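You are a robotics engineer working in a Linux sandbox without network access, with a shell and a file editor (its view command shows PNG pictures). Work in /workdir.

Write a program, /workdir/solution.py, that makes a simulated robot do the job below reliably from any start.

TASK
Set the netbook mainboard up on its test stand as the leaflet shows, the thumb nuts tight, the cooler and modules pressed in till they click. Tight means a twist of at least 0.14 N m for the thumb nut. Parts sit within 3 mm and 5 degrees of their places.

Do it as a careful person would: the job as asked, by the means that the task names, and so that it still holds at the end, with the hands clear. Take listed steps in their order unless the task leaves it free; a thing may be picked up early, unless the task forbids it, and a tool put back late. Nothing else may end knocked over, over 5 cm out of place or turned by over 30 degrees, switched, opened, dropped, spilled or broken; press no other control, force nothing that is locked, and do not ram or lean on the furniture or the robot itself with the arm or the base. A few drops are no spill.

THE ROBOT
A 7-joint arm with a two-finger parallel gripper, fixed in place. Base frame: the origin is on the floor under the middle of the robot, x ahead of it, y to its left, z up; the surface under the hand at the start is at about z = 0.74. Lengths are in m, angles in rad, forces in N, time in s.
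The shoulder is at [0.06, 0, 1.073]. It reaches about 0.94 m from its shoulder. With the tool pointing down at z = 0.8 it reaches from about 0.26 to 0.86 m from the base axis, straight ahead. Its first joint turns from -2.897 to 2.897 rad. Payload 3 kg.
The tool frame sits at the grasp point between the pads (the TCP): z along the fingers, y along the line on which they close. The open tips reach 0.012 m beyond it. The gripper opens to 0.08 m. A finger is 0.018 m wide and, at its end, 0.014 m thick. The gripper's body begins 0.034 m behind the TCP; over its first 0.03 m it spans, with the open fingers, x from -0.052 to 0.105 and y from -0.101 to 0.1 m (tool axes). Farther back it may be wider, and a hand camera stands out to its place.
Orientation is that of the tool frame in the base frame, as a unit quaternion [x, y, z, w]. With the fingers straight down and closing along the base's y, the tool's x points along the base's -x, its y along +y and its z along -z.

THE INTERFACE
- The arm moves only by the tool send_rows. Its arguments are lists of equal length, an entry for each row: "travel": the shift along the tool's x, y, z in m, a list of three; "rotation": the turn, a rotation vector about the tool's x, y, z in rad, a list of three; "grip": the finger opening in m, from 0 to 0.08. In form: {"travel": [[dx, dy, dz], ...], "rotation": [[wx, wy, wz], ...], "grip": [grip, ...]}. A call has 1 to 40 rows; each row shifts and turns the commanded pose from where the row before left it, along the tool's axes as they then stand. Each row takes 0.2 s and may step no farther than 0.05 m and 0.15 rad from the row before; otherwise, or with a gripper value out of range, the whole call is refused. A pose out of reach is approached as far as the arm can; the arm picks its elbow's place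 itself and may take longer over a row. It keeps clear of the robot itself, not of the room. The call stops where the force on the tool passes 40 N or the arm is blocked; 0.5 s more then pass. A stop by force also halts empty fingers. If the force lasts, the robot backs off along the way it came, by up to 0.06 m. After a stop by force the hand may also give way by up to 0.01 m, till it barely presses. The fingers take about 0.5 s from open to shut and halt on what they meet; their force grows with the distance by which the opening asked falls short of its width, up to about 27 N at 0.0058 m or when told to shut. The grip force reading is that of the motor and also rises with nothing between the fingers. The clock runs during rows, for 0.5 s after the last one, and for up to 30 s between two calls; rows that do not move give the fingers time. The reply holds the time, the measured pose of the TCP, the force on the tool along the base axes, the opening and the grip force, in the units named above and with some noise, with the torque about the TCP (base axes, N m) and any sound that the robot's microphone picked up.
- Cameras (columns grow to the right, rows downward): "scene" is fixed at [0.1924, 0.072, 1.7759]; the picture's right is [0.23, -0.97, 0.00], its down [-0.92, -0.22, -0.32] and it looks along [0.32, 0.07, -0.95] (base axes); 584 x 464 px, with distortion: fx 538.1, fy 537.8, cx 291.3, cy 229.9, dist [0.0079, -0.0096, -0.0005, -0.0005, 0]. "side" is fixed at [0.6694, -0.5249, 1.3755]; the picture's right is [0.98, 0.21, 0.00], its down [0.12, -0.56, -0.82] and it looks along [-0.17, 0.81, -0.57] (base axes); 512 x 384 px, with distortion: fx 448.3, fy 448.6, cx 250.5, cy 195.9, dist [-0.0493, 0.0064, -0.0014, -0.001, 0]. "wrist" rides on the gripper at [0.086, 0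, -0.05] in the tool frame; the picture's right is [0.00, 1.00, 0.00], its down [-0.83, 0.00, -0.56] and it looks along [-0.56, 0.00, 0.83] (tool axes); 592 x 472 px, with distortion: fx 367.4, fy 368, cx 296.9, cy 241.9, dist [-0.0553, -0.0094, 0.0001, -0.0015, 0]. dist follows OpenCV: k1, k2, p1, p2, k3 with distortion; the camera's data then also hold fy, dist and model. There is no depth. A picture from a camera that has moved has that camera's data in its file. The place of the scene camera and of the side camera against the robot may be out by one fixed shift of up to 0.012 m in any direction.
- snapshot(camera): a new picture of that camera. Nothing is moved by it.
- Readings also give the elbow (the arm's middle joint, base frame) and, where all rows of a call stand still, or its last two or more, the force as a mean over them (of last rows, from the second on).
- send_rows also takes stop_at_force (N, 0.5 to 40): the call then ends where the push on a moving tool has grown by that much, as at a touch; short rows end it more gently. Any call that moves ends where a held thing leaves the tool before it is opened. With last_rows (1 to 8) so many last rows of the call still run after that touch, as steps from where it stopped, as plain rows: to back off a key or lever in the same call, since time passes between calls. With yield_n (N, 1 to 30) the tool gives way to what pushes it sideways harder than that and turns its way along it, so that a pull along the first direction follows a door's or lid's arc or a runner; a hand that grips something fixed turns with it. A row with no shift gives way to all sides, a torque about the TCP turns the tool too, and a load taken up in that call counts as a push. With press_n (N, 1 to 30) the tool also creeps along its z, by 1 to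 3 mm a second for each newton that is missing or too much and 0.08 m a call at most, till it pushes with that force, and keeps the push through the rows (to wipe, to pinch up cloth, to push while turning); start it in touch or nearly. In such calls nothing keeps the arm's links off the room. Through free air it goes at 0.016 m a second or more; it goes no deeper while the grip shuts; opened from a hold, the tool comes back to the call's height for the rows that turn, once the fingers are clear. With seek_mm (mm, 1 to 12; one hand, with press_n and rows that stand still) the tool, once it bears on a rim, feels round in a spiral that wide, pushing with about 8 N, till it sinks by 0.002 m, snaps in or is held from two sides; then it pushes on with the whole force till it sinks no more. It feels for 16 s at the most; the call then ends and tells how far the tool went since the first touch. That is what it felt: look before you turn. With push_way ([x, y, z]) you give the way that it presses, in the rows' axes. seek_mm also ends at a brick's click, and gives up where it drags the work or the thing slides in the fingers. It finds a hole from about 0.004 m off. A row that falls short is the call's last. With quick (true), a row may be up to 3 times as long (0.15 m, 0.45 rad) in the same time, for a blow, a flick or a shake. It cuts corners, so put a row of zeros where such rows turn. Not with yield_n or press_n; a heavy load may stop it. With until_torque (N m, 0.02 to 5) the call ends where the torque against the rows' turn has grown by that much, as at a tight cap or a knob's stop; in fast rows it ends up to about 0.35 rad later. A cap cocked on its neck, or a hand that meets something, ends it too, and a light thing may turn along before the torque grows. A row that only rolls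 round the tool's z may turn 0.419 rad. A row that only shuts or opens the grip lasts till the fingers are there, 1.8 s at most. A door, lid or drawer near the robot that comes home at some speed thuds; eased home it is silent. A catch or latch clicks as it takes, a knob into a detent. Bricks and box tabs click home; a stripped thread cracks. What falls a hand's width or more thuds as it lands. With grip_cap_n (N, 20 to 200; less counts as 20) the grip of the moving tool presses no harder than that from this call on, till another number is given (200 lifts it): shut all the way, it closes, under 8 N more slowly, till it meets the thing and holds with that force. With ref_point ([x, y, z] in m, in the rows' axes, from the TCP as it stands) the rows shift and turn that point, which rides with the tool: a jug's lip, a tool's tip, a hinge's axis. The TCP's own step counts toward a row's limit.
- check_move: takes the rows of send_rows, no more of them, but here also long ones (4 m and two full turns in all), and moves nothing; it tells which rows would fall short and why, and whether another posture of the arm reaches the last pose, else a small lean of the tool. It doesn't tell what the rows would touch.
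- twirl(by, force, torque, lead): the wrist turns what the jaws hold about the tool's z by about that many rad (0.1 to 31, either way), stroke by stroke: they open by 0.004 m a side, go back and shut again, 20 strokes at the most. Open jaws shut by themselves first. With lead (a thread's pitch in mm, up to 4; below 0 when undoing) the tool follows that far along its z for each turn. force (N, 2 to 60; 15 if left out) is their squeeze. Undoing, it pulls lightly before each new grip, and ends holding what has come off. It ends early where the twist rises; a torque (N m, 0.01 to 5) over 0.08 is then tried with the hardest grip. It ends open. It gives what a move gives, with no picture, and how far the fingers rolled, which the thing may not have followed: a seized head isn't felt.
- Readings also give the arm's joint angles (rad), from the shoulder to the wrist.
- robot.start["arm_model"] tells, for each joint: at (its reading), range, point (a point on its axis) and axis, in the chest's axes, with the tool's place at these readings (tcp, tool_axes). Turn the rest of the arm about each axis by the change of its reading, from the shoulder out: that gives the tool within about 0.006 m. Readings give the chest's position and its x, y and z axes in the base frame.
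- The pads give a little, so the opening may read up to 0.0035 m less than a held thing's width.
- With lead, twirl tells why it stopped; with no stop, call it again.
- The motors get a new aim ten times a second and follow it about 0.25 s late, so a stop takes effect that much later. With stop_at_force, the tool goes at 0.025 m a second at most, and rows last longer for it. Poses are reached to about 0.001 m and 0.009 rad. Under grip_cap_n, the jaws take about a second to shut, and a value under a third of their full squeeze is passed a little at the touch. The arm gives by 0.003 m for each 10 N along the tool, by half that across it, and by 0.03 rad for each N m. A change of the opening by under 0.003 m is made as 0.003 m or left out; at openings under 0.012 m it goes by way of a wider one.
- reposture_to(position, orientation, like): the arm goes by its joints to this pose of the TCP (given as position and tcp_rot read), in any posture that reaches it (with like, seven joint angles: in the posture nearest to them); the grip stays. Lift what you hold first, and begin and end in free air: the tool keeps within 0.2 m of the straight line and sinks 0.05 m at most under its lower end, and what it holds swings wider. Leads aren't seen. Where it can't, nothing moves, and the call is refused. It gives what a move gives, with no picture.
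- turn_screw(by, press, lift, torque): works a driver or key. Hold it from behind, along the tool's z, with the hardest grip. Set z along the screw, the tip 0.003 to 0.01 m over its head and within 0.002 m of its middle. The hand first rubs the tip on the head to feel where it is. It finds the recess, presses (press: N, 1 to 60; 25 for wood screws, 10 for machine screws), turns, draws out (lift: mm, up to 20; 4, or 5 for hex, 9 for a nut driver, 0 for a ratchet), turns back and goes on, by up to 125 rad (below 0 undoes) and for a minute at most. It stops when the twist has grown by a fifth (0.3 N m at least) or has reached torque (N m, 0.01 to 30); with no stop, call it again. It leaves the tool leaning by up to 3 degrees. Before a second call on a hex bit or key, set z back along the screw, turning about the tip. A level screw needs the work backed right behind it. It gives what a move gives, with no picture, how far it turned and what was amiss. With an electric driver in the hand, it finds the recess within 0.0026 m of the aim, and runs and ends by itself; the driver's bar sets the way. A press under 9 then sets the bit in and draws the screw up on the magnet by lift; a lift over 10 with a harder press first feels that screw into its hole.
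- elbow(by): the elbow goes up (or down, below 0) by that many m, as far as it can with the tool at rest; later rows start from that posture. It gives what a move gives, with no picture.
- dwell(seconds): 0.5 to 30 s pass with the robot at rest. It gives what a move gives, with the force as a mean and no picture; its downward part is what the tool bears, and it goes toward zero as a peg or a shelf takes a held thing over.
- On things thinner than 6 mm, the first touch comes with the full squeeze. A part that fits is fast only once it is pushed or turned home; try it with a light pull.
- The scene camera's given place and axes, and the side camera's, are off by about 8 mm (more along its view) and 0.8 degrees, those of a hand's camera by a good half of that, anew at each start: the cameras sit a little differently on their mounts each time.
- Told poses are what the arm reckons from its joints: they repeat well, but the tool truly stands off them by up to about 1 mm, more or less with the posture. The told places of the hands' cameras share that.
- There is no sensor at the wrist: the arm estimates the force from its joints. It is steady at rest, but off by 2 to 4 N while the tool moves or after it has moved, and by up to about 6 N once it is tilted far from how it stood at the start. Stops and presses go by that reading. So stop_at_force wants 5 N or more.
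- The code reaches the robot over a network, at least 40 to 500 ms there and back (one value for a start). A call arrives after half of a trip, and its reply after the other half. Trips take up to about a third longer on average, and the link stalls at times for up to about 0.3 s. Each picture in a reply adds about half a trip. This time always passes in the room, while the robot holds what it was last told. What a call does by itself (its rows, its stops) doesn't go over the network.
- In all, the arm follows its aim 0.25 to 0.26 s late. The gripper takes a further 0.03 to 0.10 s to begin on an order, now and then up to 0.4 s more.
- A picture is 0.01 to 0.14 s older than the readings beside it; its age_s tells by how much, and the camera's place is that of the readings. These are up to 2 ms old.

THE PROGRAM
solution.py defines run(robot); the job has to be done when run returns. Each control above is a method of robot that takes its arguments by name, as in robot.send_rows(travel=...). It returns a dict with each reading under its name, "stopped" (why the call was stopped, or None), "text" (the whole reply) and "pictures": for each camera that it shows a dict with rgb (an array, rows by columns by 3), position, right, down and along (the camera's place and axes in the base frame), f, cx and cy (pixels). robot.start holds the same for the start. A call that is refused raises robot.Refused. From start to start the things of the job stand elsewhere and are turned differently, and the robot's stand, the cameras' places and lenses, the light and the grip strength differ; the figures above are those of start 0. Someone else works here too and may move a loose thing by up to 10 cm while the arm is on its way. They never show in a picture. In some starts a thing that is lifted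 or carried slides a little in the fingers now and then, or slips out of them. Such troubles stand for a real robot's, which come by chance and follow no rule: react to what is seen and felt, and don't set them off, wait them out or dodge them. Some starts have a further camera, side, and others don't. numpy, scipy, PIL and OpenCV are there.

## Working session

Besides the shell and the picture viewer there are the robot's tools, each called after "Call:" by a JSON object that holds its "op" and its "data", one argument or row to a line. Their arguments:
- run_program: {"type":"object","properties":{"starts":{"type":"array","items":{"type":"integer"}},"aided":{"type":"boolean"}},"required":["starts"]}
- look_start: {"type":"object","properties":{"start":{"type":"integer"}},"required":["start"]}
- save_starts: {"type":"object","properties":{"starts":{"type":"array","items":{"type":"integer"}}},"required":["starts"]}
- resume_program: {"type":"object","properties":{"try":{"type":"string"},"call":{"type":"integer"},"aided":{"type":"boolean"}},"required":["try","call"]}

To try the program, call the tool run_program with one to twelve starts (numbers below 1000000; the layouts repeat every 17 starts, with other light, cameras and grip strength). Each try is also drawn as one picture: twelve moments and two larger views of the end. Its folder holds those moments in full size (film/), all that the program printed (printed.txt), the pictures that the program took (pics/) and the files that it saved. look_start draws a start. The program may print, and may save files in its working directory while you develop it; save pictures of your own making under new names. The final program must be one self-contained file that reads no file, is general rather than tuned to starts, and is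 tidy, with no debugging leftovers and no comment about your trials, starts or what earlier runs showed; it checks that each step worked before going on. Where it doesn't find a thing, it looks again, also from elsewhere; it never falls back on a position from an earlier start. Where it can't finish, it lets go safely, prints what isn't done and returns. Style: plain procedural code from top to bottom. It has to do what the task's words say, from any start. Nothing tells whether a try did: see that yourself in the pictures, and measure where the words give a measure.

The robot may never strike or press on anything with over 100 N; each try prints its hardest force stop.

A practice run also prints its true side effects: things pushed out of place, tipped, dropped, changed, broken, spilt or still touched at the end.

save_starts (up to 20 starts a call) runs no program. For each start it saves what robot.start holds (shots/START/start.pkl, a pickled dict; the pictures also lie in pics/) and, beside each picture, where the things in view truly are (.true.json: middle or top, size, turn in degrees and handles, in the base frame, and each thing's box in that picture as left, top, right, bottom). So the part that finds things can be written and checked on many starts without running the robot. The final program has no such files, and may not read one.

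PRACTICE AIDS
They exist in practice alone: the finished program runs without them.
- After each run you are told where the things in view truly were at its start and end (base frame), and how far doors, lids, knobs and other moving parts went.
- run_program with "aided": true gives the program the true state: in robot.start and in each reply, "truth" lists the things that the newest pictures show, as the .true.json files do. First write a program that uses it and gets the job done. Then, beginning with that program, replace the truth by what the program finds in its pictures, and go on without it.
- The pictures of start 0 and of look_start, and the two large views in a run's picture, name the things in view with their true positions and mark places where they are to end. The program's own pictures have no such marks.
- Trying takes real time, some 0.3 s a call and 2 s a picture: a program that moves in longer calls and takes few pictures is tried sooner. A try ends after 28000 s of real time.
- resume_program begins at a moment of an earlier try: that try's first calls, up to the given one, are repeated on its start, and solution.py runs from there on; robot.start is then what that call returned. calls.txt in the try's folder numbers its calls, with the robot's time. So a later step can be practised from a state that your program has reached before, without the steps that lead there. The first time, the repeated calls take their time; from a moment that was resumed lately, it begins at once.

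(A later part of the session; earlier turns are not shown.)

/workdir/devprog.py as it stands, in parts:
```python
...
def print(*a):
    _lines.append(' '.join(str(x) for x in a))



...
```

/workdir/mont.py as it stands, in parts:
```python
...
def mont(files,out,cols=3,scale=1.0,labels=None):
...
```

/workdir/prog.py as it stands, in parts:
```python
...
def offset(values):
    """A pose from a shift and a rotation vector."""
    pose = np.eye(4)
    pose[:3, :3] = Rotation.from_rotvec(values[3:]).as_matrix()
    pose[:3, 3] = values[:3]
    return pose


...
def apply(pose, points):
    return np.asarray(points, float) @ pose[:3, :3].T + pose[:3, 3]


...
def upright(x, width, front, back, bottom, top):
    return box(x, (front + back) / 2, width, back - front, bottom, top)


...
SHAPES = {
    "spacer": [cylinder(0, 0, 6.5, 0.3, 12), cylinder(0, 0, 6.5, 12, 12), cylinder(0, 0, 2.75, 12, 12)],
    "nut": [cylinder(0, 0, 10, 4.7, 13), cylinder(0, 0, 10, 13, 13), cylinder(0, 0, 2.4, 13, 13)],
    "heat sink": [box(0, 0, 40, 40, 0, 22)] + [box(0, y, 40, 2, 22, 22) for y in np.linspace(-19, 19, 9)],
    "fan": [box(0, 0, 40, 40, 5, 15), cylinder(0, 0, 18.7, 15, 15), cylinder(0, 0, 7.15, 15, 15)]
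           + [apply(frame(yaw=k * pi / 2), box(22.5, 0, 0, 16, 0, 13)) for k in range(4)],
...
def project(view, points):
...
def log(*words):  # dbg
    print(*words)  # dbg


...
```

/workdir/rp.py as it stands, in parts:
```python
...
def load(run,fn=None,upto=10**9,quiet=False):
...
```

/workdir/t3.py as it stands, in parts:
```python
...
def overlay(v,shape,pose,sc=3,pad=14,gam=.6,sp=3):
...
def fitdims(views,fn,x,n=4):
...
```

```bash
cd /workdir && cat src/f_handle.py src/f_lost.py src/g_steps.py src/z_run.py dev.py
```

```text
# ---------------------------------------------------------------- picking up and setting down

def merit(pose, width, margins, points):
    """How well the hand fits at a pose and on the way down to it (below 0: not at all), and the opening for it."""
    ease = min(comfort(pose), comfort(shifted(pose, 60 * UP)))
    if ease < 0:
        return ease, 0
    points = points[norm(points - pose[:3, 3], axis=1) < 330]
    room, opening = max((min(clearance(pose, width + 2 * margin, points), 2 * margin), width + 2 * margin)
                        for margin in margins)
    return min(ease / 0.12, room / 5, 1) * (1 + 0.005 * min(room, 12) + 0.1 * min(ease, 0.4)), min(opening, 80)


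def best_seat(thing, hold, seats):
    """Of the seats that look alike, the one where the hand fits best."""
    points = obstacles(without=thing)
    rated = [(merit(seat @ inv(hold), GRIPS[thing.name][0], (3,), points)[0]
              - 0.03 * abs(stance(seat @ inv(hold))[6] - stance(thing.pose @ inv(hold))[6]), seat) for seat in seats]
    return max(rated, key=lambda pair: pair[0])


def plan_grasp(thing, seats):
    """The grasp, relative to the thing, its opening, and whether it serves to seat the thing without a regrasp."""
    width, centre, yaws = GRIPS[thing.name]
    points = obstacles(without=thing)
    margins = (3.3,) if thing.name == "board" else (6, 3)
    grasps = []
    for tilt in (0, -0.1, 0.1, -0.2, 0.2, -0.3, 0.3, -0.4, -0.5, -0.6, -0.7, -0.8):
        height = 15 if tilt and thing.name == "nut" else centre[2]
        height += 12.2 * (np.cos(tilt) - 1) + 9 * abs(np.sin(tilt))
        for yaw in yaws:
            grasp = hand_pose((centre[0], centre[1], height), yaw, tilt)
            value, opening = merit(thing.pose @ grasp, width, margins, points)
            if value > 0:
                spin = stance(thing.pose @ grasp)[6]
                grasps.append((value - abs(tilt) - 0.01 * abs(spin), tilt, grasp, opening))
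        if sum(entry[0] > 1 for entry in grasps) > 3:
            break
    plans = []
    for value, tilt, grasp, opening in sorted(grasps, key=lambda entry: -entry[0])[:10]:
        fits = best_seat(thing, inv(grasp), seats)[0]
        direct = fits > 0 and abs(tilt) <= (0 if thing.name == "nut" else 0.41)
        if direct or thing.slot is None:
            plans.append((value + 0.3 * fits * direct, grasp, opening, direct))
    if not plans:
        raise Trouble(f"there is no room to grasp the {thing.name}")
    return max(plans, key=lambda plan: plan[0])[1:]


def sight(thing, view):
    """Finds the thing again in a close picture; tells whether it is there."""
    if thing.slot is None:
        pose, fit = locate([view], SHAPES[thing.name], thing.pose, 10, 0 if GRIPS[thing.name][2] is ROUND else 0.15)
    else:
        rack = next(other for other in job.things if other.name == "rack")
        rack.pose, fit = locate([view], full_shape("rack"), rack.pose, 6, 0.04)
        for other in job.things:
            if other.slot is not None:
                other.pose = slot_pose(rack.pose, *other.slot[1:])
        pose, fit = refine([view], racked_shape(thing.name), thing.pose, (0.5, 0.5, 0.3, 0.04, 0.01, 0.01))
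    log('  sight', thing.name, difference(thing.pose, pose) * [1, 1, 1, 57, 57, 57], 'fit %.2f' % fit)  # dbg
    if fit > 0.25:
        thing.pose = pose
    return fit > 0.25


def descend(goal, step=4.0, force=8):
    """Goes to a pose below, stopping at a touch; tells whether it got there."""
    return move(goal, step, stop_at_force=force)


def pick_up(thing, seats):
    """Grasps and lifts a thing. Tells whether the grasp serves to seat it."""
    for _ in range(3):
        grasp, opening, direct = plan_grasp(thing, seats)
        expected = thing.pose
        job.opening = opening
        travel(thing.pose @ grasp @ frame(z=-55))
        above = look()
        if not sight(thing, above):
            raise Trouble(f"the {thing.name} is not where it was")
        if norm(difference(expected, thing.pose) * [1, 1, 1, 40, 40, 40]) < 4:
            break
    log('  grasp tilt %.1f spin %.2f open %.0f direct %s' % (np.arcsin(norm(grasp[:2, 2])), stance(thing.pose @ grasp)[6], opening, direct), 'q', job.reading["joint angles"])  # dbg
    goal = thing.pose @ grasp
    move(goal @ frame(z=-45), 10)
    if not descend(goal) and job.tool[2, 3] > goal[2, 3] + 2:
        raise Trouble(f"the hand was blocked on its way to the {thing.name}")
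    shape = SHAPES[thing.name] if thing.slot is None else racked_shape(thing.name)
    slack = (2, 2, 1, 0, 0, 0.03) if thing.slot is None else (0.7, 1, 0.5, 0.04, 0.005, 0.01)
    pose, fit = refine([above, look()], shape, thing.pose, slack)
    log('  close', difference(thing.pose, pose) * [1, 1, 1, 57, 57, 57], 'fit %.2f' % fit, 'tool', difference(goal, job.tool)[:3])  # dbg
    thing.pose = pose
    set_fingers(GRIPS[thing.name][0] - 2.7)
    if not is_holding(thing):
        raise Trouble(f"the fingers missed the {thing.name}")
    hold = inv(job.tool) @ thing.pose
    hold[1, 3] -= apply(hold, GRIPS[thing.name][1])[1]
    job.held, job.hold = thing, hold
    log('  gap %.1f' % job.gap, job.reading['finger_force'], difference(inv(grasp), hold) * [1, 1, 1, 57, 57, 57])  # dbg
    job.things.remove(thing)
    if thing.slot is not None:
        job.racked.remove(thing.slot)
        thing.slot = None
    if thing.name == "board" and not any(other.name == "rest" for other in job.things):
        job.things.append(new_thing("rest", thing.pose, fitted=True))
    move(shifted(job.aim, 12 * UP), 2)
    return direct


def measure_hold():
    """Sees how the held part sits in the fingers now."""
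    view, shape = look(), SHAPES[job.held.name]
    expected = job.tool @ job.hold
    near, near_fit = refine([view], shape, expected, (0.5, 0.3, 0.5, 0.005, 0.01, 0.01), job.tool)
    far = search([view], shape, expected, (7, 0, 9, 0, 0.25, 0), job.tool)
    far, far_fit = refine([view], shape, far, (2, 0.3, 2, 0.005, 0.05, 0.01), job.tool)
    log('  hold near', difference(job.tool, near @ inv(job.hold)) * [1, 1, 1, 57, 57, 57], '%.2f' % near_fit, 'far', difference(job.tool, far @ inv(job.hold)) * [1, 1, 1, 57, 57, 57], '%.2f' % far_fit)  # dbg
    job.hold = inv(job.tool) @ (far if far_fit > max(near_fit + 0.08, 0.36) else near)


def height_over(seat):
    return (job.tool @ job.hold)[2, 3] - seat[2, 3]


def bring_over(seats, height):
    """Carries the held part to a little above its seat; gives the seat chosen."""
    seat = best_seat(job.held, job.hold, seats)[1]
    travel(seat @ inv(job.hold))
    descend(shifted(seat, UP * (height + 8)) @ inv(job.hold))
    measure_hold()
    return seat


def lower(seat, height):
    """Lowers the held part from a height onto its seat, till it touches; gives the height left."""
    target = seat @ inv(job.hold)
    descend(shifted(target, UP * (height + 5)), 3)
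    descend(shifted(target, UP * (height + 2)), 1.5)
    error = (target - job.tool)[:3, 3] * [1, 1, 0]
    descend(shifted(target, 0.7 * error - 1.5 * UP), 1.2, 7)
    log('  lower err', error[:2], 'end', (job.tool - target)[:3, 3], 'F', job.reading["ft_force"], bool(job.reading["stopped"]))  # dbg
    return height_over(seat)


def feel_in(seat):
    """Rubs the held part round on the rim that it bears on, till it sinks in. Tells whether it did so at the seat."""
    send([job.aim] * 2, loaded=True, press_n=8, seek_mm=5, push_way=(-job.tool[2, :3]).tolist())
    job.aim = job.tool
    off = (job.tool @ job.hold - seat)[:3, 3]
    log('  seek', off, job.reading["stopped"], job.reading["ft_force"])  # dbg
    return "sank" in (job.reading["stopped"] or "") and norm(off[:2]) < 5.5


def let_go():
    """Takes the load off, opens a little and rises; the thing is then taken to be where it was held."""
    thing = job.held
    move(job.tool, loaded=True)
    thing.pose = job.tool @ job.hold
    job.held = None
    job.things.append(thing)
    set_fingers(min(80, GRIPS[thing.name][0] + 7))
    move(shifted(job.aim, 55 * UP), 8)
    return thing


def set_aside():
    """Stands the held thing on a free spot of the table that the upright hand can reach."""
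    spots = job.bare[::37]
    spots = spots[abs(norm((spots - SHOULDER)[:, :2], axis=1) - 560) < 170]
    points = obstacles()[::3]
    room = np.array([norm((points - spot)[:, :2], axis=1).min() for spot in spots])
    order = np.argsort(norm(spots - job.tool[:3, 3], axis=1) - 8 * np.minimum(room, 75))
    turn = heading(job.tool @ job.hold) - bearing(job.tool[:3, 3])
    seats = [frame(x, y, job.table, turn + bearing((x, y))) for x, y, _ in spots[order[:200:4]]]
    seat = bring_over(seats, 0)
    lower(seat, 0)
    let_go().pose = seat


# ---------------------------------------------------------------- finding a part that has slipped out

DIRECTIONS = np.array([[np.cos(a), np.sin(a)] for a in np.arange(24) * pi / 12])


def views_around(point, distance):
    """Pictures of a spot from as many sides as the arm allows."""
    leaflet, views = obstacles(["leaflet"]), []
    for spin in (-1.5, 0.0, 1.5, 3.0):
        poses = [hand_pose(point, bearing(point) + spin + extra, tilt) @ frame(0.56 * distance - 86, 0, 50 - 0.83 * distance)
                 for tilt in (-0.2, 0, 0.2) for extra in (0, -0.3, 0.3)]
        poses = [pose for pose in poses if comfort(pose) > 0.05 and clearance(pose, 80, leaflet) > 20]
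        if poses:
            travel(poses[0])
            views.append(look())
    return views


def find_fallen(thing):
    spot = np.r_[thing.pose[:2, 3], job.table + 15]
    set_fingers(80)
    views = views_around(spot, 330)
    extents = []
    for view in views:
        colour = np.log(cv2.blur(view.image, (3, 3)) + 6)
        green = np.minimum(colour[..., 1] - colour[..., 0], colour[..., 1] - colour[..., 2])
        colour -= np.median(colour[green > np.percentile(green, 80)], axis=0)
        mask = ((colour[..., 2] - colour[..., 0] > 0.45) * view.free).astype(np.uint8)
        labels = cv2.connectedComponents(cv2.morphologyEx(mask, cv2.MORPH_OPEN, np.ones((3, 3))))[1]
        near = cv2.remap(labels.astype(np.float32), project(view, grid(frame(*spot), 120, 120, 4)).astype(np.float32), None, cv2.INTER_NEAREST)
        label = np.bincount(near.astype(int).ravel(), minlength=2)[1:].argmax() + 1
        extents.append((np.argwhere(labels == label)[:, ::-1] @ DIRECTIONS.T).max(0, initial=-999))
    corners = SHAPES[thing.name][0]

    def errors(values):
        points = apply(frame(*values), corners)
        return np.concatenate([(project(view, points) @ DIRECTIONS.T).max(0) - extent for view, extent in zip(views, extents)])

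    values = np.r_[spot, heading(thing.pose), 0, 0]
    for spread in (20, 1.5):
        values = least_squares(errors, values, x_scale=[1, 1, 1, 0.02, 0.02, 0.02], loss="cauchy", f_scale=spread).x
    pose, fit = refine(views, SHAPES[thing.name], frame(*values), (2, 2, 2, 0.03, 0.03, 0.03))
    log('  fallen', values * [1, 1, 1, 57, 57, 57], np.median(abs(errors(values))).round(1), difference(frame(*values), pose) * [1, 1, 1, 57, 57, 57], 'fit %.2f' % fit, len(views))  # dbg
    if fit > 0.25:
        thing.pose = pose
        job.things.append(thing)
    return fit > 0.25


# ---------------------------------------------------------------- the steps of the leaflet

def is_seated(thing, seat):
    pose, fit = refine([look()], SHAPES[thing.name], seat, (1.5, 1.5, 0.7, 0.01, 0.01, 0.01))
    log('  seated', difference(seat, pose) * [1, 1, 1, 57, 57, 57], 'fit %.2f' % fit)  # dbg
    thing.pose = pose
    return fit > 0.2 and norm(difference(seat, pose)[:3]) < 2.5


def slide_on(seats, stud_height):
    """Lets a spacer or the board down over the studs."""
    seat = bring_over(seats, stud_height)
    if lower(seat, stud_height) > 2 and not (feel_in(seat) and height_over(seat) < 5):
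        return False
    return is_seated(let_go(), seat)


def peak_twist(opening):
    """The twist that the wrist reaches while the fingers roll on with this opening."""
    start, twists = job.aim, []
    set_fingers(opening)
    for k in range(1, 15):
        send([start @ frame(yaw=0.11 * k)], loaded=True)
        twists.append(job.reading["ft_torque"][2])
    set_fingers(24)
    move(start)
    log('    twists', ' '.join('%.2f' % t for t in twists))  # dbg
    return np.percentile(twists, 85)


def tighten(seat):
    """Runs the nut down its thread, then turns with the full grip till the twist shows that it is tight."""
    rolled = 0.0
    for _ in range(6):
        note(job.robot.twirl(by=float(np.clip(42 - rolled, 8, 31)), force=15, torque=0.2, lead=0.8))
        job.aim, job.opening = job.tool, 24
        rolled += job.reading["fingers rolled"]
        log('  twirl', (job.tool - seat)[:3, 3], round(rolled, 1), job.gap, job.reading["stopped"], job.reading.get("heard"))  # dbg
        down = job.reading["stopped"] or rolled > 40
        point = (seat[:3, 3] + job.tool[:3, 3]) / 2
        point[2] = seat[2, 3] + 19 + (0 if down else max(0, 40 - rolled) * 0.8 / (2 * pi))
        set_fingers(24)
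        send(sweep(job.aim, hand_pose(point, bearing(point) + 0.8)))
        for _ in range(3 if down else 0):
            twist = peak_twist(0) - peak_twist(24)
            log('  twist %.2f' % twist)  # dbg
            if twist >= 0.14:
                return True
    return False


def screw_on(seats):
    """Sets a nut on its stud and turns it tight."""
    seat = bring_over(seats, 6.5)
    if lower(seat, 6.5) > 5.2 and not feel_in(seat):
        return False
    nut, job.held = job.held, None
    job.things.append(nut)
    tight = tighten(seat)
    move(shifted(job.aim, 55 * UP), 8)
    return is_seated(nut, seat) and tight


def push(seat):
    """Pushes the held part down, harder and harder, till it clicks."""
    set_fingers(0)
    rest = job.reading["ft_force"][2]
    while not job.clicked and job.reading["ft_force"][2] - rest < 29 and height_over(seat) > -6:
        if not move(shifted(job.aim, -1.2 * UP), loaded=True):
            break
    log('  press', (job.tool @ job.hold - seat)[:3, 3], job.reading["ft_force"], job.clicked)  # dbg
    return job.clicked


def press_home(seats):
    """Pushes a part into its socket till it clicks."""
    seat = bring_over(seats, 11)
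    for attempt in range(3):
        job.clicked = False
        if lower(seat, 11) > 5.2 or attempt:
            feel_in(seat)
        if push(seat):
            is_seated(let_go(), seat)
            return True
        move(shifted(job.tool, 12 * UP), 4)
        measure_hold()
    return False


def fit_part(name, seats, finish):
    """Fetches a part and finishes it on its seat, looking for it anew whenever something goes wrong."""
    for attempt in range(3):
        try:
            loose = [thing for thing in job.things if thing.name == name and not thing.fitted]
            if not loose:
                raise Trouble(f"no {name} was found")
            thing = min(loose, key=lambda thing: thing.slot[2] if thing.slot else norm(thing.pose[:2, 3] - seats[0][:2, 3]))
            log(name, 't %.0f' % job.reading["t"], 'call', len(job.robot.log))  # dbg
            while not pick_up(thing, seats):
                set_aside()
            if finish(seats):
                thing.fitted = True
                return thing
            raise Trouble(f"the {name} did not go home")
        except Trouble as trouble:
            print(trouble, len(job.robot.log))
            if isinstance(trouble, Slipped):
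                thing.pose, job.held = job.tool @ job.hold, None
                if name == "board" and find_fallen(thing):
                    continue
                views_around(np.r_[thing.pose[:2, 3], job.table + 15], 220)
                return thing
            if job.held is not None:
                raise
            set_fingers(80 if job.gap > 70 else job.gap + 6)
            rise()
            survey(survey_views(attempt * 1.3))
    raise Trouble(f"the {name} is not fitted")


def assemble():
    calibrate(find_stand())
    survey(survey_views(0))
    for x, y in STUDS[::-1]:
        fit_part("spacer", [job.stand @ frame(x, y + 5, 0, yaw) for yaw in ROUND], lambda seats: slide_on(seats, 20.4))
    board = fit_part("board", [job.stand @ frame(0, 5, 14)], lambda seats: slide_on(seats, 8.4))
    for x, y in STUDS[::-1]:
        fit_part("nut", [job.stand @ frame(x, y + 5, 14, yaw) for yaw in ROUND], screw_on)
    views = []
    for turn in (0.5 * pi, pi):
        travel(hand_pose(board.pose[:3, 3] + 90 * UP, heading(board.pose) + turn))
        views.append(look())
    board.pose, fit = refine(views, SHAPES["board"], job.stand @ frame(0, 5, 14), (1, 1, 0.3, 0, 0, 0.01))
    log('board', difference(job.stand @ frame(0, 5, 14), board.pose) * [1, 1, 1, 57, 57, 57], fit)  # dbg
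    for name, place, turns in PRESSED:
        fit_part(name, [board.pose @ place @ frame(yaw=turn) for turn in turns], press_home)


def log(*words):  # dbg
    print(*words)  # dbg


def run(robot):
    job.robot, job.clicked, job.opening, job.eye = robot, False, 80.0, np.eye(4)
    job.things, job.held, job.table, job.racked = [], None, TABLE_HEIGHT, list(RACK_SLOTS)
    note(robot.start)
    job.aim = job.tool
    try:
        assemble()
        print("The mainboard is set up.")
    except Trouble as trouble:
        print("Not finished:", trouble)
    rise()


# ---- development tail
import pickle as _pk, os as _os, traceback as _tb
np.set_printoptions(precision=1, suppress=True, linewidth=200)
_RESUME = None


def _pack(r):
    r = dict(r)
    if r.get('pictures'):
        r['pictures'] = {c: dict(p, rgb=cv2.imencode('.png', p['rgb'])[1]) for c, p in r['pictures'].items()}
    return r


def _unpack(r):
    r = dict(r)
    if r.get('pictures'):
        r['pictures'] = {c: dict(p, rgb=cv2.imdecode(p['rgb'], 1)) for c, p in r['pictures'].items()}
    return r


class _End(BaseException):
    pass


class _Log:
    def __init__(self, robot, old=None, upto=0):
        self.r, self.old, self.upto = robot, old, upto
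        self.start = _unpack(old[0][2]) if old else robot.start
        self.log = [('start', {}, _pack(self.start))]
        self.Refused = robot.Refused if robot else RuntimeError

    def __getattr__(self, name):
        def call(**kw):
            n = len(self.log)
            if self.old and n <= self.upto:
                if n >= len(self.old) or self.old[n][0] != name:
                    raise _End('replay diverged at call %d' % n)
                self.log.append(self.old[n])
                return _unpack(self.old[n][2])
            if self.r is None:
                raise _End('end of log')
            r = getattr(self.r, name)(**kw)
            self.log.append((name, kw, _pack(r)))
            return r
        return call


_run = run
_print, _lines = print, []


def print(*a):
    _lines.append(' '.join(str(x) for x in a))



def run(robot):
    old = _pk.load(open('/workdir/runs/%s/log.pkl' % _RESUME[0], 'rb')) if _RESUME else None
    log = _Log(robot, old, _RESUME[1] if _RESUME else 0)
    try:
        _run(log)
    except BaseException:
        print(_tb.format_exc()[-900:])
    finally:
        _pk.dump(log.log, open('log.pkl', 'wb'))
        open('out.txt', 'w').write('\n'.join(_lines) + '\n')
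        _print('\n'.join([l[:150] for l in _lines if l.startswith(('the ', 'there ', 'no ', 'Not', 'The'))][-6:] + [_lines[-1][-200:]]))
```

```bash
cd /workdir && for f in sm.py sl.py show.py pv.py rp.py t3.py t8.py exp.py mont.py; do echo "## $f"; cat $f; done; ls runs tmp | head -150; nproc; free -g; df -h . | tail -1
```

```text
## sm.py
"sm.py RUNPREFIX: short summary of runs"
import sys,glob,re
for f in sorted(glob.glob(f'runs/{sys.argv[1]}*/out.txt')):
    t=open(f).read().split('\n');print('==',f.split('/')[1]);o=[]
    for l in t:
        m=re.match(r'([a-z ]+) t (\d+) call (\d+)',l)
        if m:o.append(m[1].split()[0][:3]+'@'+m[3])
        elif l.startswith('  seek'):o.append('seek')
        elif l.startswith('  twist'):o.append('T'+l.split()[1])
        elif l.startswith('  press'):o.append('P'+('+' if 'True' in l else '-')+str(round(float(l.split(',')[-1].split(']')[0]))))
        elif l and not l.startswith((' ','stand','board')):o.append('<'+l[:70]+'>')
    print(' '.join(o))
## sl.py
"sl.py RUNPREFIX..: in-finger slides / slips from aided truth"
import sys,glob,pickle,numpy as np
from scipy.spatial.transform import Rotation as R
for pre in sys.argv[1:]:
  for f in sorted(glob.glob(f'runs/{pre}*/log.pkl')):
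    L=pickle.load(open(f,'rb'));ref=None;n=0
    for i,(nm,kw,r) in enumerate(L):
        if 'position' not in r or 'truth' not in r: continue
        p=np.array(r['position'])*1e3;M=R.from_quat(r['tcp_rot']).as_matrix()
        T=[(np.linalg.norm(np.array(t['centre'])*1e3-p),k) for k,t in enumerate(r['truth']) if 'stand' not in t['name']]
        held=r['finger_force']>10 and r['finger_gap']>.005
        if held and ref is None:
            big=abs(r['finger_gap']-.0412)<.0007
            d,k=min([x for x in T if ('mainboard' in r['truth'][x[1]]['name'])==big] or [(99,0)])
            if d>30: continue
            t=r['truth'][k];ref=(t['name'],M.T@(np.array(t['centre'])*1e3-p),t['tilt'],p,i);last=ref[1];lt=t['tilt'];n+=1
        elif ref is not None:
            c=[t for t in r['truth'] if t['name']==ref[0]]
            if not c: 
                if not held: ref=None
                continue
            t=min(c,key=lambda t:np.linalg.norm(np.array(t['centre'])*1e3-p));l=M.T@(np.array(t['centre'])*1e3-p)
            if not held:
                if 'left' in (r['stopped'] or ''): print(f[5:16],i,'SLIP',ref[0],'after',(p-ref[3]).round(),'lands',(np.array(t['centre'])*1e3-p).round(),'tilt',t['tilt'])
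                ref=None;continue
            if np.linalg.norm(l-last)>2 or abs(t['tilt']-lt)>3.5:
                print(f[5:16],i,ref[0],'slide',(l-ref[1]).round(1),'tilt',t['tilt'],'after',(p-ref[3]).round(),'F',r['ft_force'][2]);last=l;lt=t['tilt']
## show.py
import pickle,sys,numpy as np
L=pickle.load(open(f'runs/{sys.argv[1]}/log.pkl','rb'))
a,b=int(sys.argv[2]),int(sys.argv[3])
for i,(n,kw,r) in enumerate(L):
    if i<a or i>b: continue
    if n=='snapshot': print(i,n); continue
    print(i,n[:5],len(kw.get('travel',[])),*[f'{k[:4]}={v}' for k,v in kw.items() if k not in('travel','rotation','grip')],r['t'],(np.array(r['position'])*1e3).round(1),'g%.1f'%(r['finger_gap']*1e3),r['finger_force'],r['ft_force'],r['ft_torque'] if len(sys.argv)>4 else '',(r['stopped'] or '')[:60],r.get('heard') or '')
## pv.py
"pv.py RUN call[,call..] [x0 y0 x1 y1 scale]: logged pictures -> tmp/a.png"
import pickle,sys,cv2,numpy as np
from mont import mont
def pics(run,calls):
    L=pickle.load(open(f'runs/{run}/log.pkl','rb'))
    return [cv2.imdecode(list(L[c][2]['pictures'].values())[0]['rgb'],1)[...,::-1] for c in calls]
if __name__=='__main__':
    calls=[int(c) for c in sys.argv[2].split(',')]
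    ims=pics(sys.argv[1],calls);sc=1
    if len(sys.argv)>3:
        x0,y0,x1,y1=map(int,sys.argv[3:7]);sc=float(sys.argv[7]);ims=[i[y0:y1,x0:x1] for i in ims]
    ims=[(255*(i/255)**.7).astype(np.uint8) for i in ims]
    mont(ims,'tmp/a.png',min(len(ims),max(1,int(1400/(ims[0].shape[1]*sc)))),sc,[str(c) for c in calls])
## rp.py
"offline replay: P=rp.load(run) runs the program on the log until it diverges; P.VIEWS holds the views"
import pickle,sys,importlib,numpy as np,traceback
import devprog as P
def load(run,fn=None,upto=10**9,quiet=False):
    old=pickle.load(open(f'/workdir/runs/{run}/log.pkl','rb'))
    P.VIEWS=[]
    if not hasattr(P,'_look'): P._look=P.look
    def look(*a,**k):
        v=P._look(*a,**k);v.call=len(P.job.robot.log)-1;v.tool=P.job.tool;v.gap=P.job.gap;P.VIEWS.append(v);return v
    P.look=look
    log=P._Log(None,old,upto)
    P.print=(lambda *a,**k:None) if quiet else print
    try: (fn or P._run)(log)
    except P._End as e:
        if not quiet: print(e)
    return P
if __name__=='__main__': load(sys.argv[1])
## t3.py
import pickle,numpy as np,cv2
from devprog import *
import devprog as P
from mont import mont
H0=offset(pickle.load(open('ba1.pkl','rb'))[0]*[1e3,1e3,1e3,1,1,1])
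def old(run):
    out=[]
    for p,pos,R in pickle.load(open(f'runs/{run}/pics.pkl','rb')):
        v=make_view(p);v.pose=v.told@H0;v.tool=np.eye(4);v.tool[:3,:3]=R;v.tool[:3,3]=pos*1e3;out.append(v)
    return out
def overlay(v,shape,pose,sc=3,pad=14,gam=.6,sp=3):
    pts,n,px,cl=nearest_edges(v,shape,pose,1.5)
    uv=project(v,apply(pose,pts))
    if not len(uv): return np.zeros((9,9,3),np.uint8)
    a=np.maximum(uv.min(0)-pad,0).astype(int);b=(uv.max(0)+pad).astype(int)
    im=(255*(v.image[a[1]:b[1],a[0]:b[0],::-1]/255)**gam).astype(np.uint8)
    if sc>20: sc=sc/max(im.shape[:2])
    im=cv2.resize(im,None,fx=sc,fy=sc,interpolation=cv2.INTER_CUBIC)
    for q,c in zip((uv-a+.5)*sc-.5,cl): cv2.circle(im,tuple(int(round(t*8)) for t in q),7,(0,255,0) if c>.3 else (0,0,255),-1,cv2.LINE_AA,3)
    return im
def fitdims(views,fn,x,n=4):
    "fn(x)->(shape,[pose per view])"
    x=np.array(x,float)
    for it in range(n):
        sh,ps=fn(x);D=[]
        for vi,(v,p) in enumerate(zip(views,ps)):
            for k,c in enumerate(sh):
                pts,nn,px,cl=nearest_edges(v,[c],p,2.5 if it==0 else 1.5)
                if len(pts):
                    # barycentric on nearest hull side
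                    best=[]
                    I,J=np.triu_indices(len(c),1);d=c[J]-c[I];L=(d*d).sum(1)+1e-9
                    for q in pts:
                        t=np.clip(((q-c[I])*d).sum(1)/L,0,1);e=norm(c[I]+t[:,None]*d-q,axis=1)+1e-7*L;m=e.argmin();best.append((I[m],J[m],t[m]))
                    b=np.array(best);D.append((vi,k,b[:,0].astype(int),b[:,1].astype(int),b[:,2:],nn,px,cl))
        x0=x.copy()
        def f(x):
            sh,ps=fn(x)
            return np.concatenate([((project(views[vi],apply(ps[vi],sh[k][i]*(1-t)+sh[k][j]*t))-px)*nn).sum(1)*cl for vi,k,i,j,t,nn,px,cl in D]+[.05*(x-x0)])
        x=least_squares(f,x,loss='soft_l1',f_scale=.3).x
    return x
if __name__=='__main__':
    W=old('005_start0');V=old('006_start0');A=old('007_start0');B=old('008_start0');C=old('010_start0')
    ims=[]
    for name,vs,g,turn in (('spacer',[W[16]],frame(324,210,740),0),('nut',[W[16]],frame(387,205,740),0),('heat sink',[W[15]],frame(839,192,740,1.3),.3),('heat sink',[C[0]],frame(839,192,740,1.3),.3),('fan',[W[13]],frame(676,65,740,.54),.3),('fan',[C[7]],frame(676,65,740,.54),.3),('board',[W[0]],frame(296,436,764,-.19),.1),('rack',[W[7]],frame(600,142,740,-.62),.1)):
        p,s=locate(vs,SHAPES[name],g,10,turn);print(name,p[:3,3],np.degrees(heading(p)).round(1),round(s,2));ims.append(overlay(vs[0],SHAPES[name],p,450))
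    mont(ims,'tmp/a.png',4,1)
## t8.py
import rp,pickle,numpy as np,devprog as P
from t3 import *
out=[]
for run in ('023_start19','023_start22'):
    mh=P.measure_hold
    def hook():
        e=P.job.tool@P.job.hold;n=P.job.held.name;mh();v=P.VIEWS[-1];out.append((run,n,v,e))
    P.measure_hold=hook
    rp.load(run,quiet=True);P.measure_hold=mh
pickle.dump(out,open('tmp/holds.pkl','wb'))
print([(r[-2:],n[:4],v.call) for r,n,v,e in out])
## exp.py
import numpy as np
G=0.0
def run(robot):
    out=[]
    def p(tag,r):
        out.append('%s t %.1f %s gap %.1f %.1f %s %s %s'%(tag,r['t'],r['position'],r['finger_gap']*1e3,r['finger_force'],(r['stopped'] or '')[:40],r.get('heard') or '',[(t['centre'],t['tilt']) for t in r.get('truth',[]) if 'spacer' in t['name'] and abs(t['centre'][0]-.3)<.15 and t['centre'][1]<.33]));return r
    def go(d,n,**k): return robot.send_rows(travel=[(np.array(d)/n/1e3).tolist()]*n,rotation=[[0,0,0]]*n,grip=[G]*n,**k)
    p('shut',go([0,0,0],1))
    for i in range(22):
        r=p('up',go([0,0,-3],1))
        if r['finger_force']<5 or r['finger_gap']<.005: break
    for i in range(3): p('wait',go([0,0,0],1))
    open('out.txt','w').write('\n'.join(out))
## mont.py
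import sys,cv2,numpy as np
def mont(files,out,cols=3,scale=1.0,labels=None):
    ims=[cv2.imread(f) if isinstance(f,str) else f for f in files]
    ims=[cv2.resize(i,None,fx=scale,fy=scale,interpolation=cv2.INTER_CUBIC) for i in ims]
    h=max(i.shape[0] for i in ims);w=max(i.shape[1] for i in ims)
    rows=(len(ims)+cols-1)//cols
    M=np.zeros((rows*h,cols*w,3),np.uint8)
    for k,i in enumerate(ims):
        r,c=divmod(k,cols)
        i=i.copy()
        t=labels[k] if labels else (files[k][-28:] if isinstance(files[k],str) else str(k))
        cv2.putText(i,t,(3,12),0,0.4,(0,255,255),1)
        M[r*h:r*h+i.shape[0],c*w:c*w+i.shape[1]]=i
    cv2.imwrite(out,M)
if __name__=='__main__':
    mont(sys.argv[4:],sys.argv[1],int(sys.argv[2]),float(sys.argv[3]))
runs:
002_start1
003_start0
004_start0
005_start0
006_start0
007_start0
008_start0
009_start0
010_start0
011_start15
012_start17
012_start21
013_start17
014_start17
015_start18
015_start19
015_start20
015_start22
016_start19
017_start22
018_start20
019_start19
019_start20
019_start22
019_start23
020_start22
021_start22
022_start19
022_start20
022_start22
023_start19
023_start22

tmp:
a.png
b.png
c.png
holds.pkl
l0.png
l1.png
l2.png
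lay.png
2
               total        used        free      shared  buff/cache   available
Mem:               3           0           3           0           0           3
Swap:              0           0           0
/dev/vda        252G  2.6G   79G   4% /
```

View /workdir/start0/pics/000_scene.png

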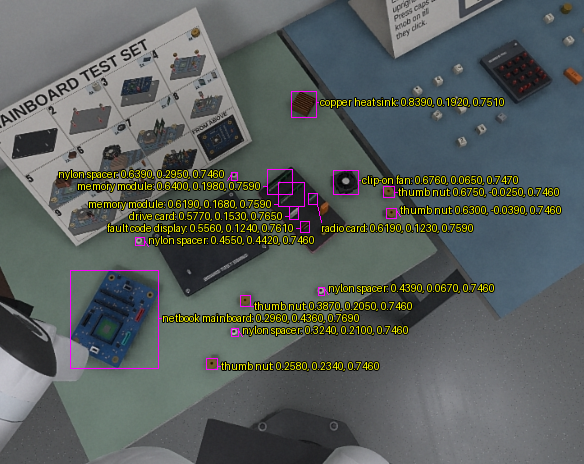

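```bash
cd /workdir && cat > t9.py <<'E'
import pickle
from t3 import *
H=pickle.load(open('tmp/holds.pkl','rb'))
ims=[]
import builtins
for r,n,v,e in H:
    if n in('memory module','drive card','radio card'):
        builtins.print(r,n,v.call)
        uv=project(v,apply(e,np.vstack(SHAPES[n])))
        a=np.maximum(uv.min(0)-20,0).astype(int);b=(uv.max(0)+20).astype(int)
        im=(255*(v.image[a[1]:b[1],a[0]:b[0],::-1]/255)**.6).astype(np.uint8)
        sc=340/max(im.shape[:2]);ims.append(cv2.resize(im,None,fx=sc,fy=sc,interpolation=cv2.INTER_CUBIC))
mont(ims[:16],'tmp/a.png',4,1)
E
python3 t9.py
```

```text
023_start19 memory module 638
023_start19 memory module 666
023_start19 drive card 695
023_start19 radio card 717
023_start19 radio card 737
023_start19 radio card 744
023_start19 radio card 763
023_start22 memory module 440
023_start22 memory module 469
023_start22 drive card 497
023_start22 radio card 519
023_start22 radio card 540
023_start22 radio card 557
023_start22 radio card 575
```

View /workdir/tmp/a.png

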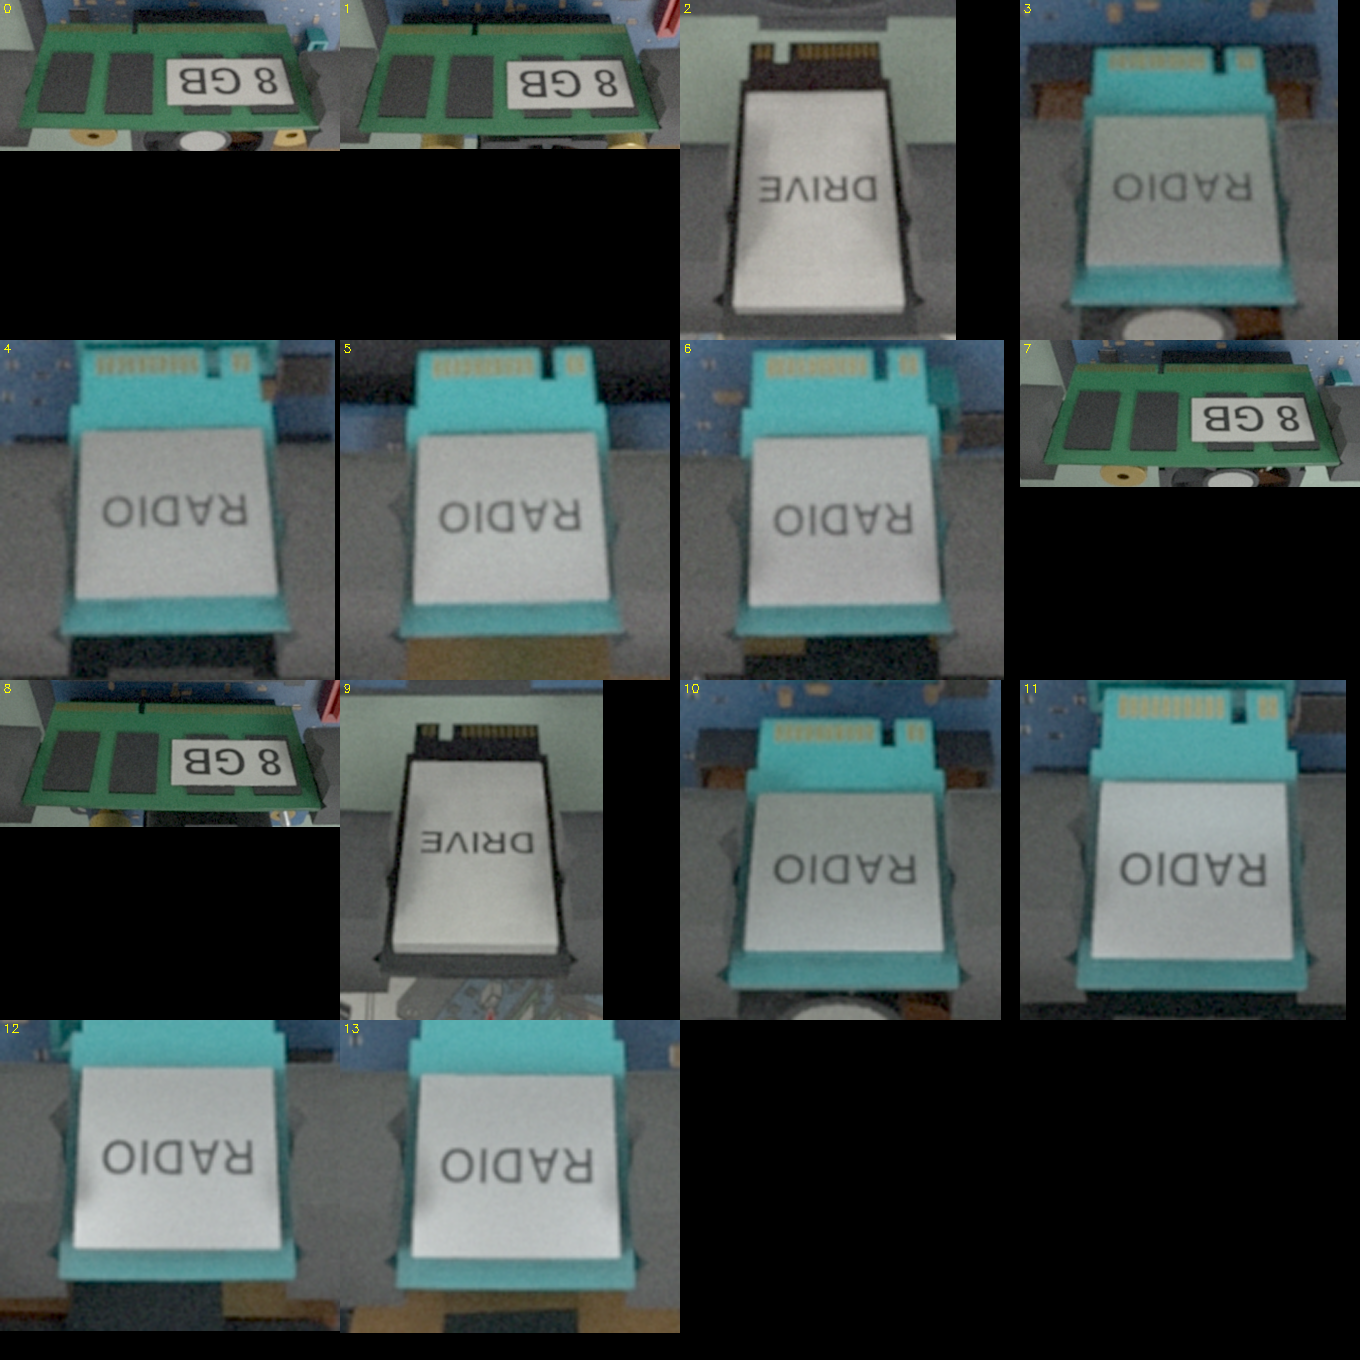

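```bash
cd /workdir && cat > t9.py <<'E'
import pickle,builtins
from t3 import *
pr=builtins.print
H=pickle.load(open('tmp/holds.pkl','rb'))
ims=[]
def sel(name,calls): return [(v,e) for r,n,v,e in H if n==name and v.call in calls]
def cardshape(h,x):
    wt,ht,wc,zb,zt=x
    return [upright(0,22,-.6,.6,ht,h),upright(0,wt,-.6,.6,0,ht),upright(0,wc,-2.4,-2.4,zb,h-zt)]
for name,h,calls in (('drive card',42,(695,497)),('radio card',30,(717,))):
    S=sel(name,calls);vs=[v for v,e in S]
    def fn(x): return cardshape(h,x[:5]),[v.tool@offset(np.r_[x[5+4*i],x[6+4*i],x[7+4*i],0,x[8+4*i]/57,0])@inv(v.tool)@e for i,(v,e) in enumerate(S)]
    x=fitdims(vs,fn,[20,6,19.5,8,3]+[0,0,0,0]*len(S),6);pr(name,x.round(2))
    sh,ps=fn(x);ims+=[overlay(v,sh,p,440) for v,p in zip(vs,ps)]
S=sel('memory module',(638,666,440,469));vs=[v for v,e in S]
def mem(x):
    c1,c2,cw,zb,zt,lx,lw,lb,lt=x
    return [upright(0,67.6,-.6,.6,0,30)]+[upright(c,cw,-1.7,-1.7,zb,zt) for c in (c1,c2)]+[upright(lx,lw,-1.8,-1.8,lb,lt)]
def fn(x): return mem(x[:9]),[v.tool@offset(np.r_[x[9+4*i],x[10+4*i],x[11+4*i],0,x[12+4*i]/57,0])@inv(v.tool)@e for i,(v,e) in enumerate(S)]
x=fitdims(vs,fn,[25,9,11,10,26,-15,29,12,24]+[0,0,0,0]*len(S),6);pr(x.round(2))
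sh,ps=fn(x);ims+=[overlay(v,sh,p,440) for v,p in zip(vs,ps)][:3]
mont(ims,'tmp/a.png',3,1)
E
python3 t9.py
```

```text
drive card [19.9  7.3 19.7  8.1  2.5 -0.1 -0.2 -0.7  2.1  1.6  0.3 -0.5 -3.1]
radio card [21.5  5.6 21.1  6.6  5.  -6.5  0.1  2.2 11.1]
[ 24.3   9.1  11.1  10.7  27.2 -14.5  29.3  12.8  25.2   1.3  -0.7  -0.4  -2.5   0.4  -0.5  -0.6  -0.4  -0.8   0.1   0.8  -1.7  -0.3   0.2  -0.5   0.7]
```

View /workdir/tmp/a.png

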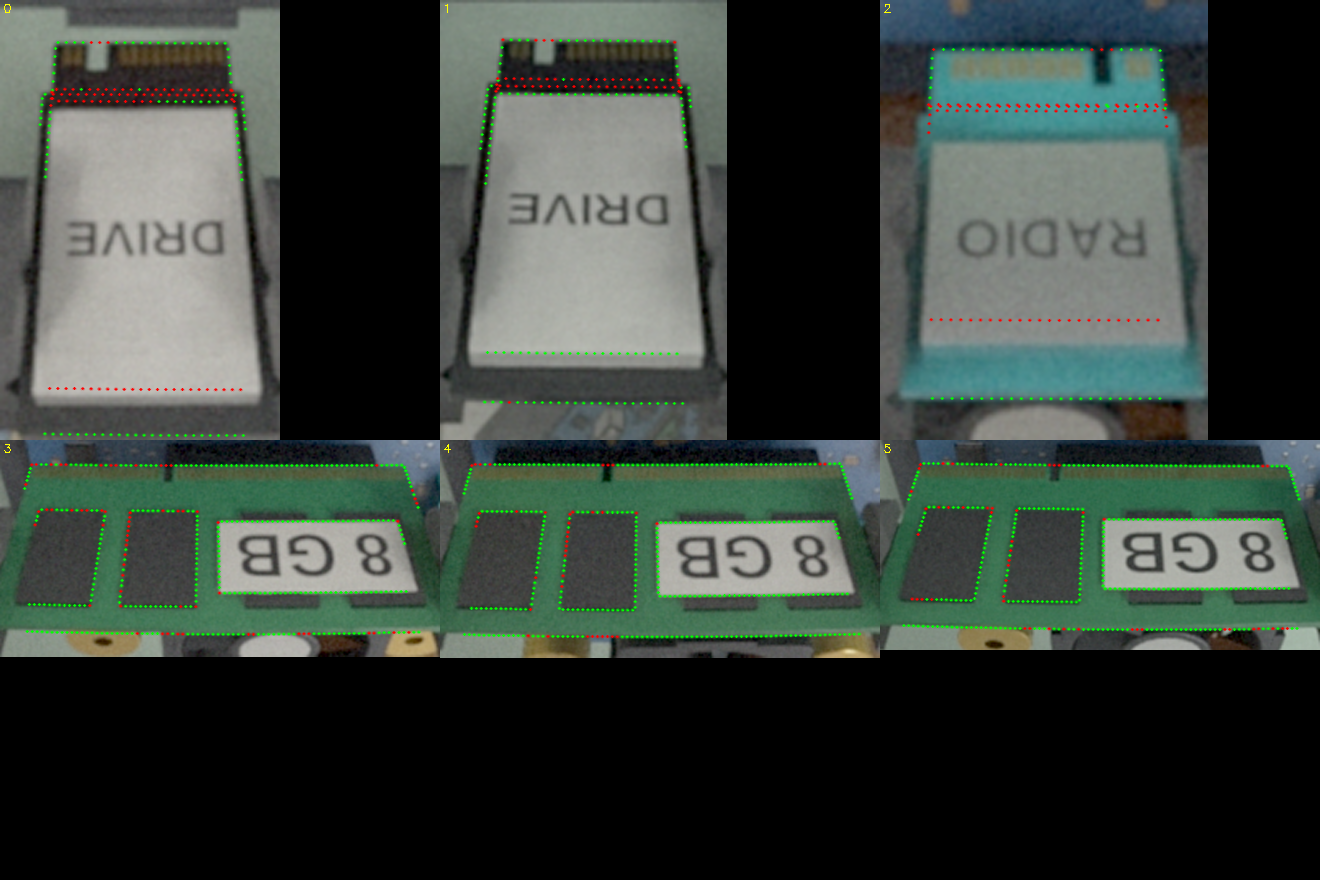

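```bash
cd /workdir && cat > t9.py <<'E'
import pickle,builtins
from t3 import *
pr=builtins.print
H=pickle.load(open('tmp/holds.pkl','rb'))
Ls={r:pickle.load(open(f'runs/{r}/log.pkl','rb')) for r in ('023_start19','023_start22')}
for r,n,v,e in H:
    T=Ls[r][v.call-1][2]['truth']
    t=min(T,key=lambda t:norm(np.array(t['centre'])*1e3-apply(e,(0,0,10))))
    c=apply(inv(e),np.array(t['centre'])*1e3)
    pr(r[-2:],v.call,n,'|',t['name'],c.round(1),t['size'],t['tilt'],'exp tilt',np.degrees(np.arccos(e[2,2])).round(1))
pr(T[0])
E
python3 t9.py; grep -A12 '^radio card' runs/023_start19/out.txt | head -40 | cut -c1-170
```

```text
19 56 spacer | nylon spacer [ 0.1 -0.3  6. ] [0.013, 0.012, 0.012] 0 exp tilt 0.2
19 73 spacer | nylon spacer [ 0.2 -0.2  6.3] [0.013, 0.012, 0.012] 0 exp tilt 0.1
19 90 spacer | nylon spacer [-0.4 -0.2  6.2] [0.013, 0.012, 0.012] 0 exp tilt 0.3
19 109 spacer | nylon spacer [-0.5  0.3  6.8] [0.013, 0.012, 0.012] 0 exp tilt 0.2
19 125 spacer | nylon spacer [ 0.  -0.3  6.1] [0.013, 0.012, 0.012] 0 exp tilt 0.2
19 142 board | netbook mainboard [ 0.  -0.6  4.9] [0.156, 0.108, 0.013] 0 exp tilt 0.1
19 163 nut | thumb nut [-0.3 -0.5  6. ] [0.02, 0.019, 0.013] 0 exp tilt 0.3
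19 328 nut | thumb nut [ 0.3 -0.7  6.7] [0.02, 0.019, 0.013] 0 exp tilt 0.2
19 422 nut | thumb nut [-0.3 -0.5  5.9] [0.02, 0.019, 0.013] 0 exp tilt 0.1
19 513 nut | thumb nut [-1.1 -0.1  6.9] [0.02, 0.019, 0.013] 0 exp tilt 0.2
19 580 heat sink | copper heat sink [-0.5  0.1 10.3] [0.04, 0.04, 0.022] 0 exp tilt 0.1
19 608 fan | clip-on fan [-0.3 -0.3  7.8] [0.045, 0.045, 0.015] 0 exp tilt 0.4
19 638 memory module | memory module [ 0.6 -1.1 14.6] [0.003, 0.068, 0.03] 2 exp tilt 0.0
19 666 memory module | memory module [ 0.6 -0.6 15.7] [0.003, 0.068, 0.03] 0 exp tilt 0.1
19 695 drive card | drive card [ 0.9 -1.9 21.9] [0.022, 0.003, 0.042] 3 exp tilt 0.1
19 717 radio card | radio card [-0.  -2.9 16.1] [0.022, 0.003, 0.03] 3 exp tilt 0.2
19 737 radio card | radio card [-0.1 -4.7 14.8] [0.022, 0.003, 0.03] 19 exp tilt 0.6
19 744 radio card | radio card [ 0.  -2.6 14.6] [0.022, 0.003, 0.03] 17 exp tilt 3.6
19 763 radio card | radio card [ 0.5 -2.6 13.9] [0.022, 0.003, 0.03] 24 exp tilt 0.5
22 58 spacer | nylon spacer [-0.3 -0.3  5.6] [0.013, 0.012, 0.012] 1 exp tilt 0.3
22 75 spacer | nylon spacer [0.7 0.5 6.3] [0.013, 0.012, 0.012] 1 exp tilt 0.0
22 92 spacer | nylon spacer [-0.4  1.3  6.3] [0.013, 0.012, 0.012] 0 exp tilt 0.1
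22 109 spacer | nylon spacer [0.1 0.3 6.8] [0.013, 0.012, 0.012] 0 exp tilt 0.2
22 126 board | netbook mainboard [-0.2 -0.4  4.5] [0.156, 0.108, 0.013] 0 exp tilt 0.1
22 143 nut | thumb nut [0.6 0.3 6. ] [0.02, 0.019, 0.013] 0 exp tilt 0.4
22 200 nut | thumb nut [0.1 0.6 6.4] [0.02, 0.019, 0.013] 0 exp tilt 0.1
22 255 nut | thumb nut [0.5 0.3 7. ] [0.02, 0.019, 0.013] 0 exp tilt 0.1
22 373 heat sink | copper heat sink [ 0.4 -0.1 11. ] [0.04, 0.04, 0.022] 0 exp tilt 0.4
22 400 fan | clip-on fan [-0.7 -0.1  7.2] [0.045, 0.045, 0.015] 0 exp tilt 0.2
22 419 fan | clip-on fan [ 0.6 -0.1  8. ] [0.045, 0.045, 0.015] 3 exp tilt 0.3
22 440 memory module | memory module [-0.2  1.  14.1] [0.003, 0.068, 0.03] 1 exp tilt 0.2
22 469 memory module | memory module [-0.1  0.1 15.6] [0.003, 0.068, 0.03] 1 exp tilt 0.3
22 497 drive card | drive card [-0.1 -2.  21.5] [0.022, 0.003, 0.042] 3 exp tilt 0.1
22 519 radio card | radio card [-0.1 -2.4 16. ] [0.022, 0.003, 0.03] 9 exp tilt 0.2
22 540 radio card | radio card [-0.8 -4.1 16.9] [0.022, 0.003, 0.03] 25 exp tilt 0.2
22 557 radio card | radio card [ 0.  -8.5 16.9] [0.022, 0.003, 0.03] 42 exp tilt 1.0
22 575 radio card | radio card [-0.2 -8.8 17.6] [0.022, 0.003, 0.03] 41 exp tilt 1.0
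{'name': 'nylon spacer', 'centre': [0.579, 0.232, 0.754], 'size': [0.013, 0.012, 0.012], 'yaw': 46.0, 'tilt': 0, 'foot_top_z': [0.748, 0.76]}
radio card t 1700 call 708
  sight radio card [0.1 1.3 0.4 3.9 0.  0. ] fit 0.57
  grasp tilt 0.0 spin 0.58 open 34 direct True q [0.293, 0.853, -0.094, 1.417, 0.14, 0.845, -0.665]
  close [ 0.   0.1 -0.1  0.2  0.  -0.1] fit 0.24 tool [ 0.4  0.1 -0.3]
  gap 21.6 18.2 [ 0.1  0.2 -0.6  0.2 -0.2 -0.3]
  hold near [ 0.2 -0.4 -0.3  0.2  1.1 -0.2] 0.29 far [ 1.9 -0.3 -2.2  0.1 -6.7 -0.2] 0.43
  lower err [0.  0.6] end [-0.  -0.3  6.6] F [-0.6, 2.0, 0.2] True
  seek [-0.8 -2.7  0.2] stopped in row 2: it sank and bears again, or is held from two sides; the commanded pose is now the measured one [-1.2, 2.5, -1.2]
  press [ 2.   0.2 -0.4] [-1.7, 0.7, 27.9] False
  hold near [ 1.8  0.1 -0.6  0.1  2.5 -0.4] 0.42 far [ 1.9  0.1 -0.7  0.1  3.7 -0.3] 0.44
  lower err [0.2 0.6] end [-0.2 -0.4  0.7] F [-4.5, -0.9, 4.8] False
  seek [ -8.4 -16.  -10.8] stopped in row 2: it sank and bears again, or is held from two sides; the commanded pose is now the measured one [-1.3, 0.3, -0.5]
  press [ -8.3 -15.8 -10.8] [-0.9, 0.3, -1.0] False
```

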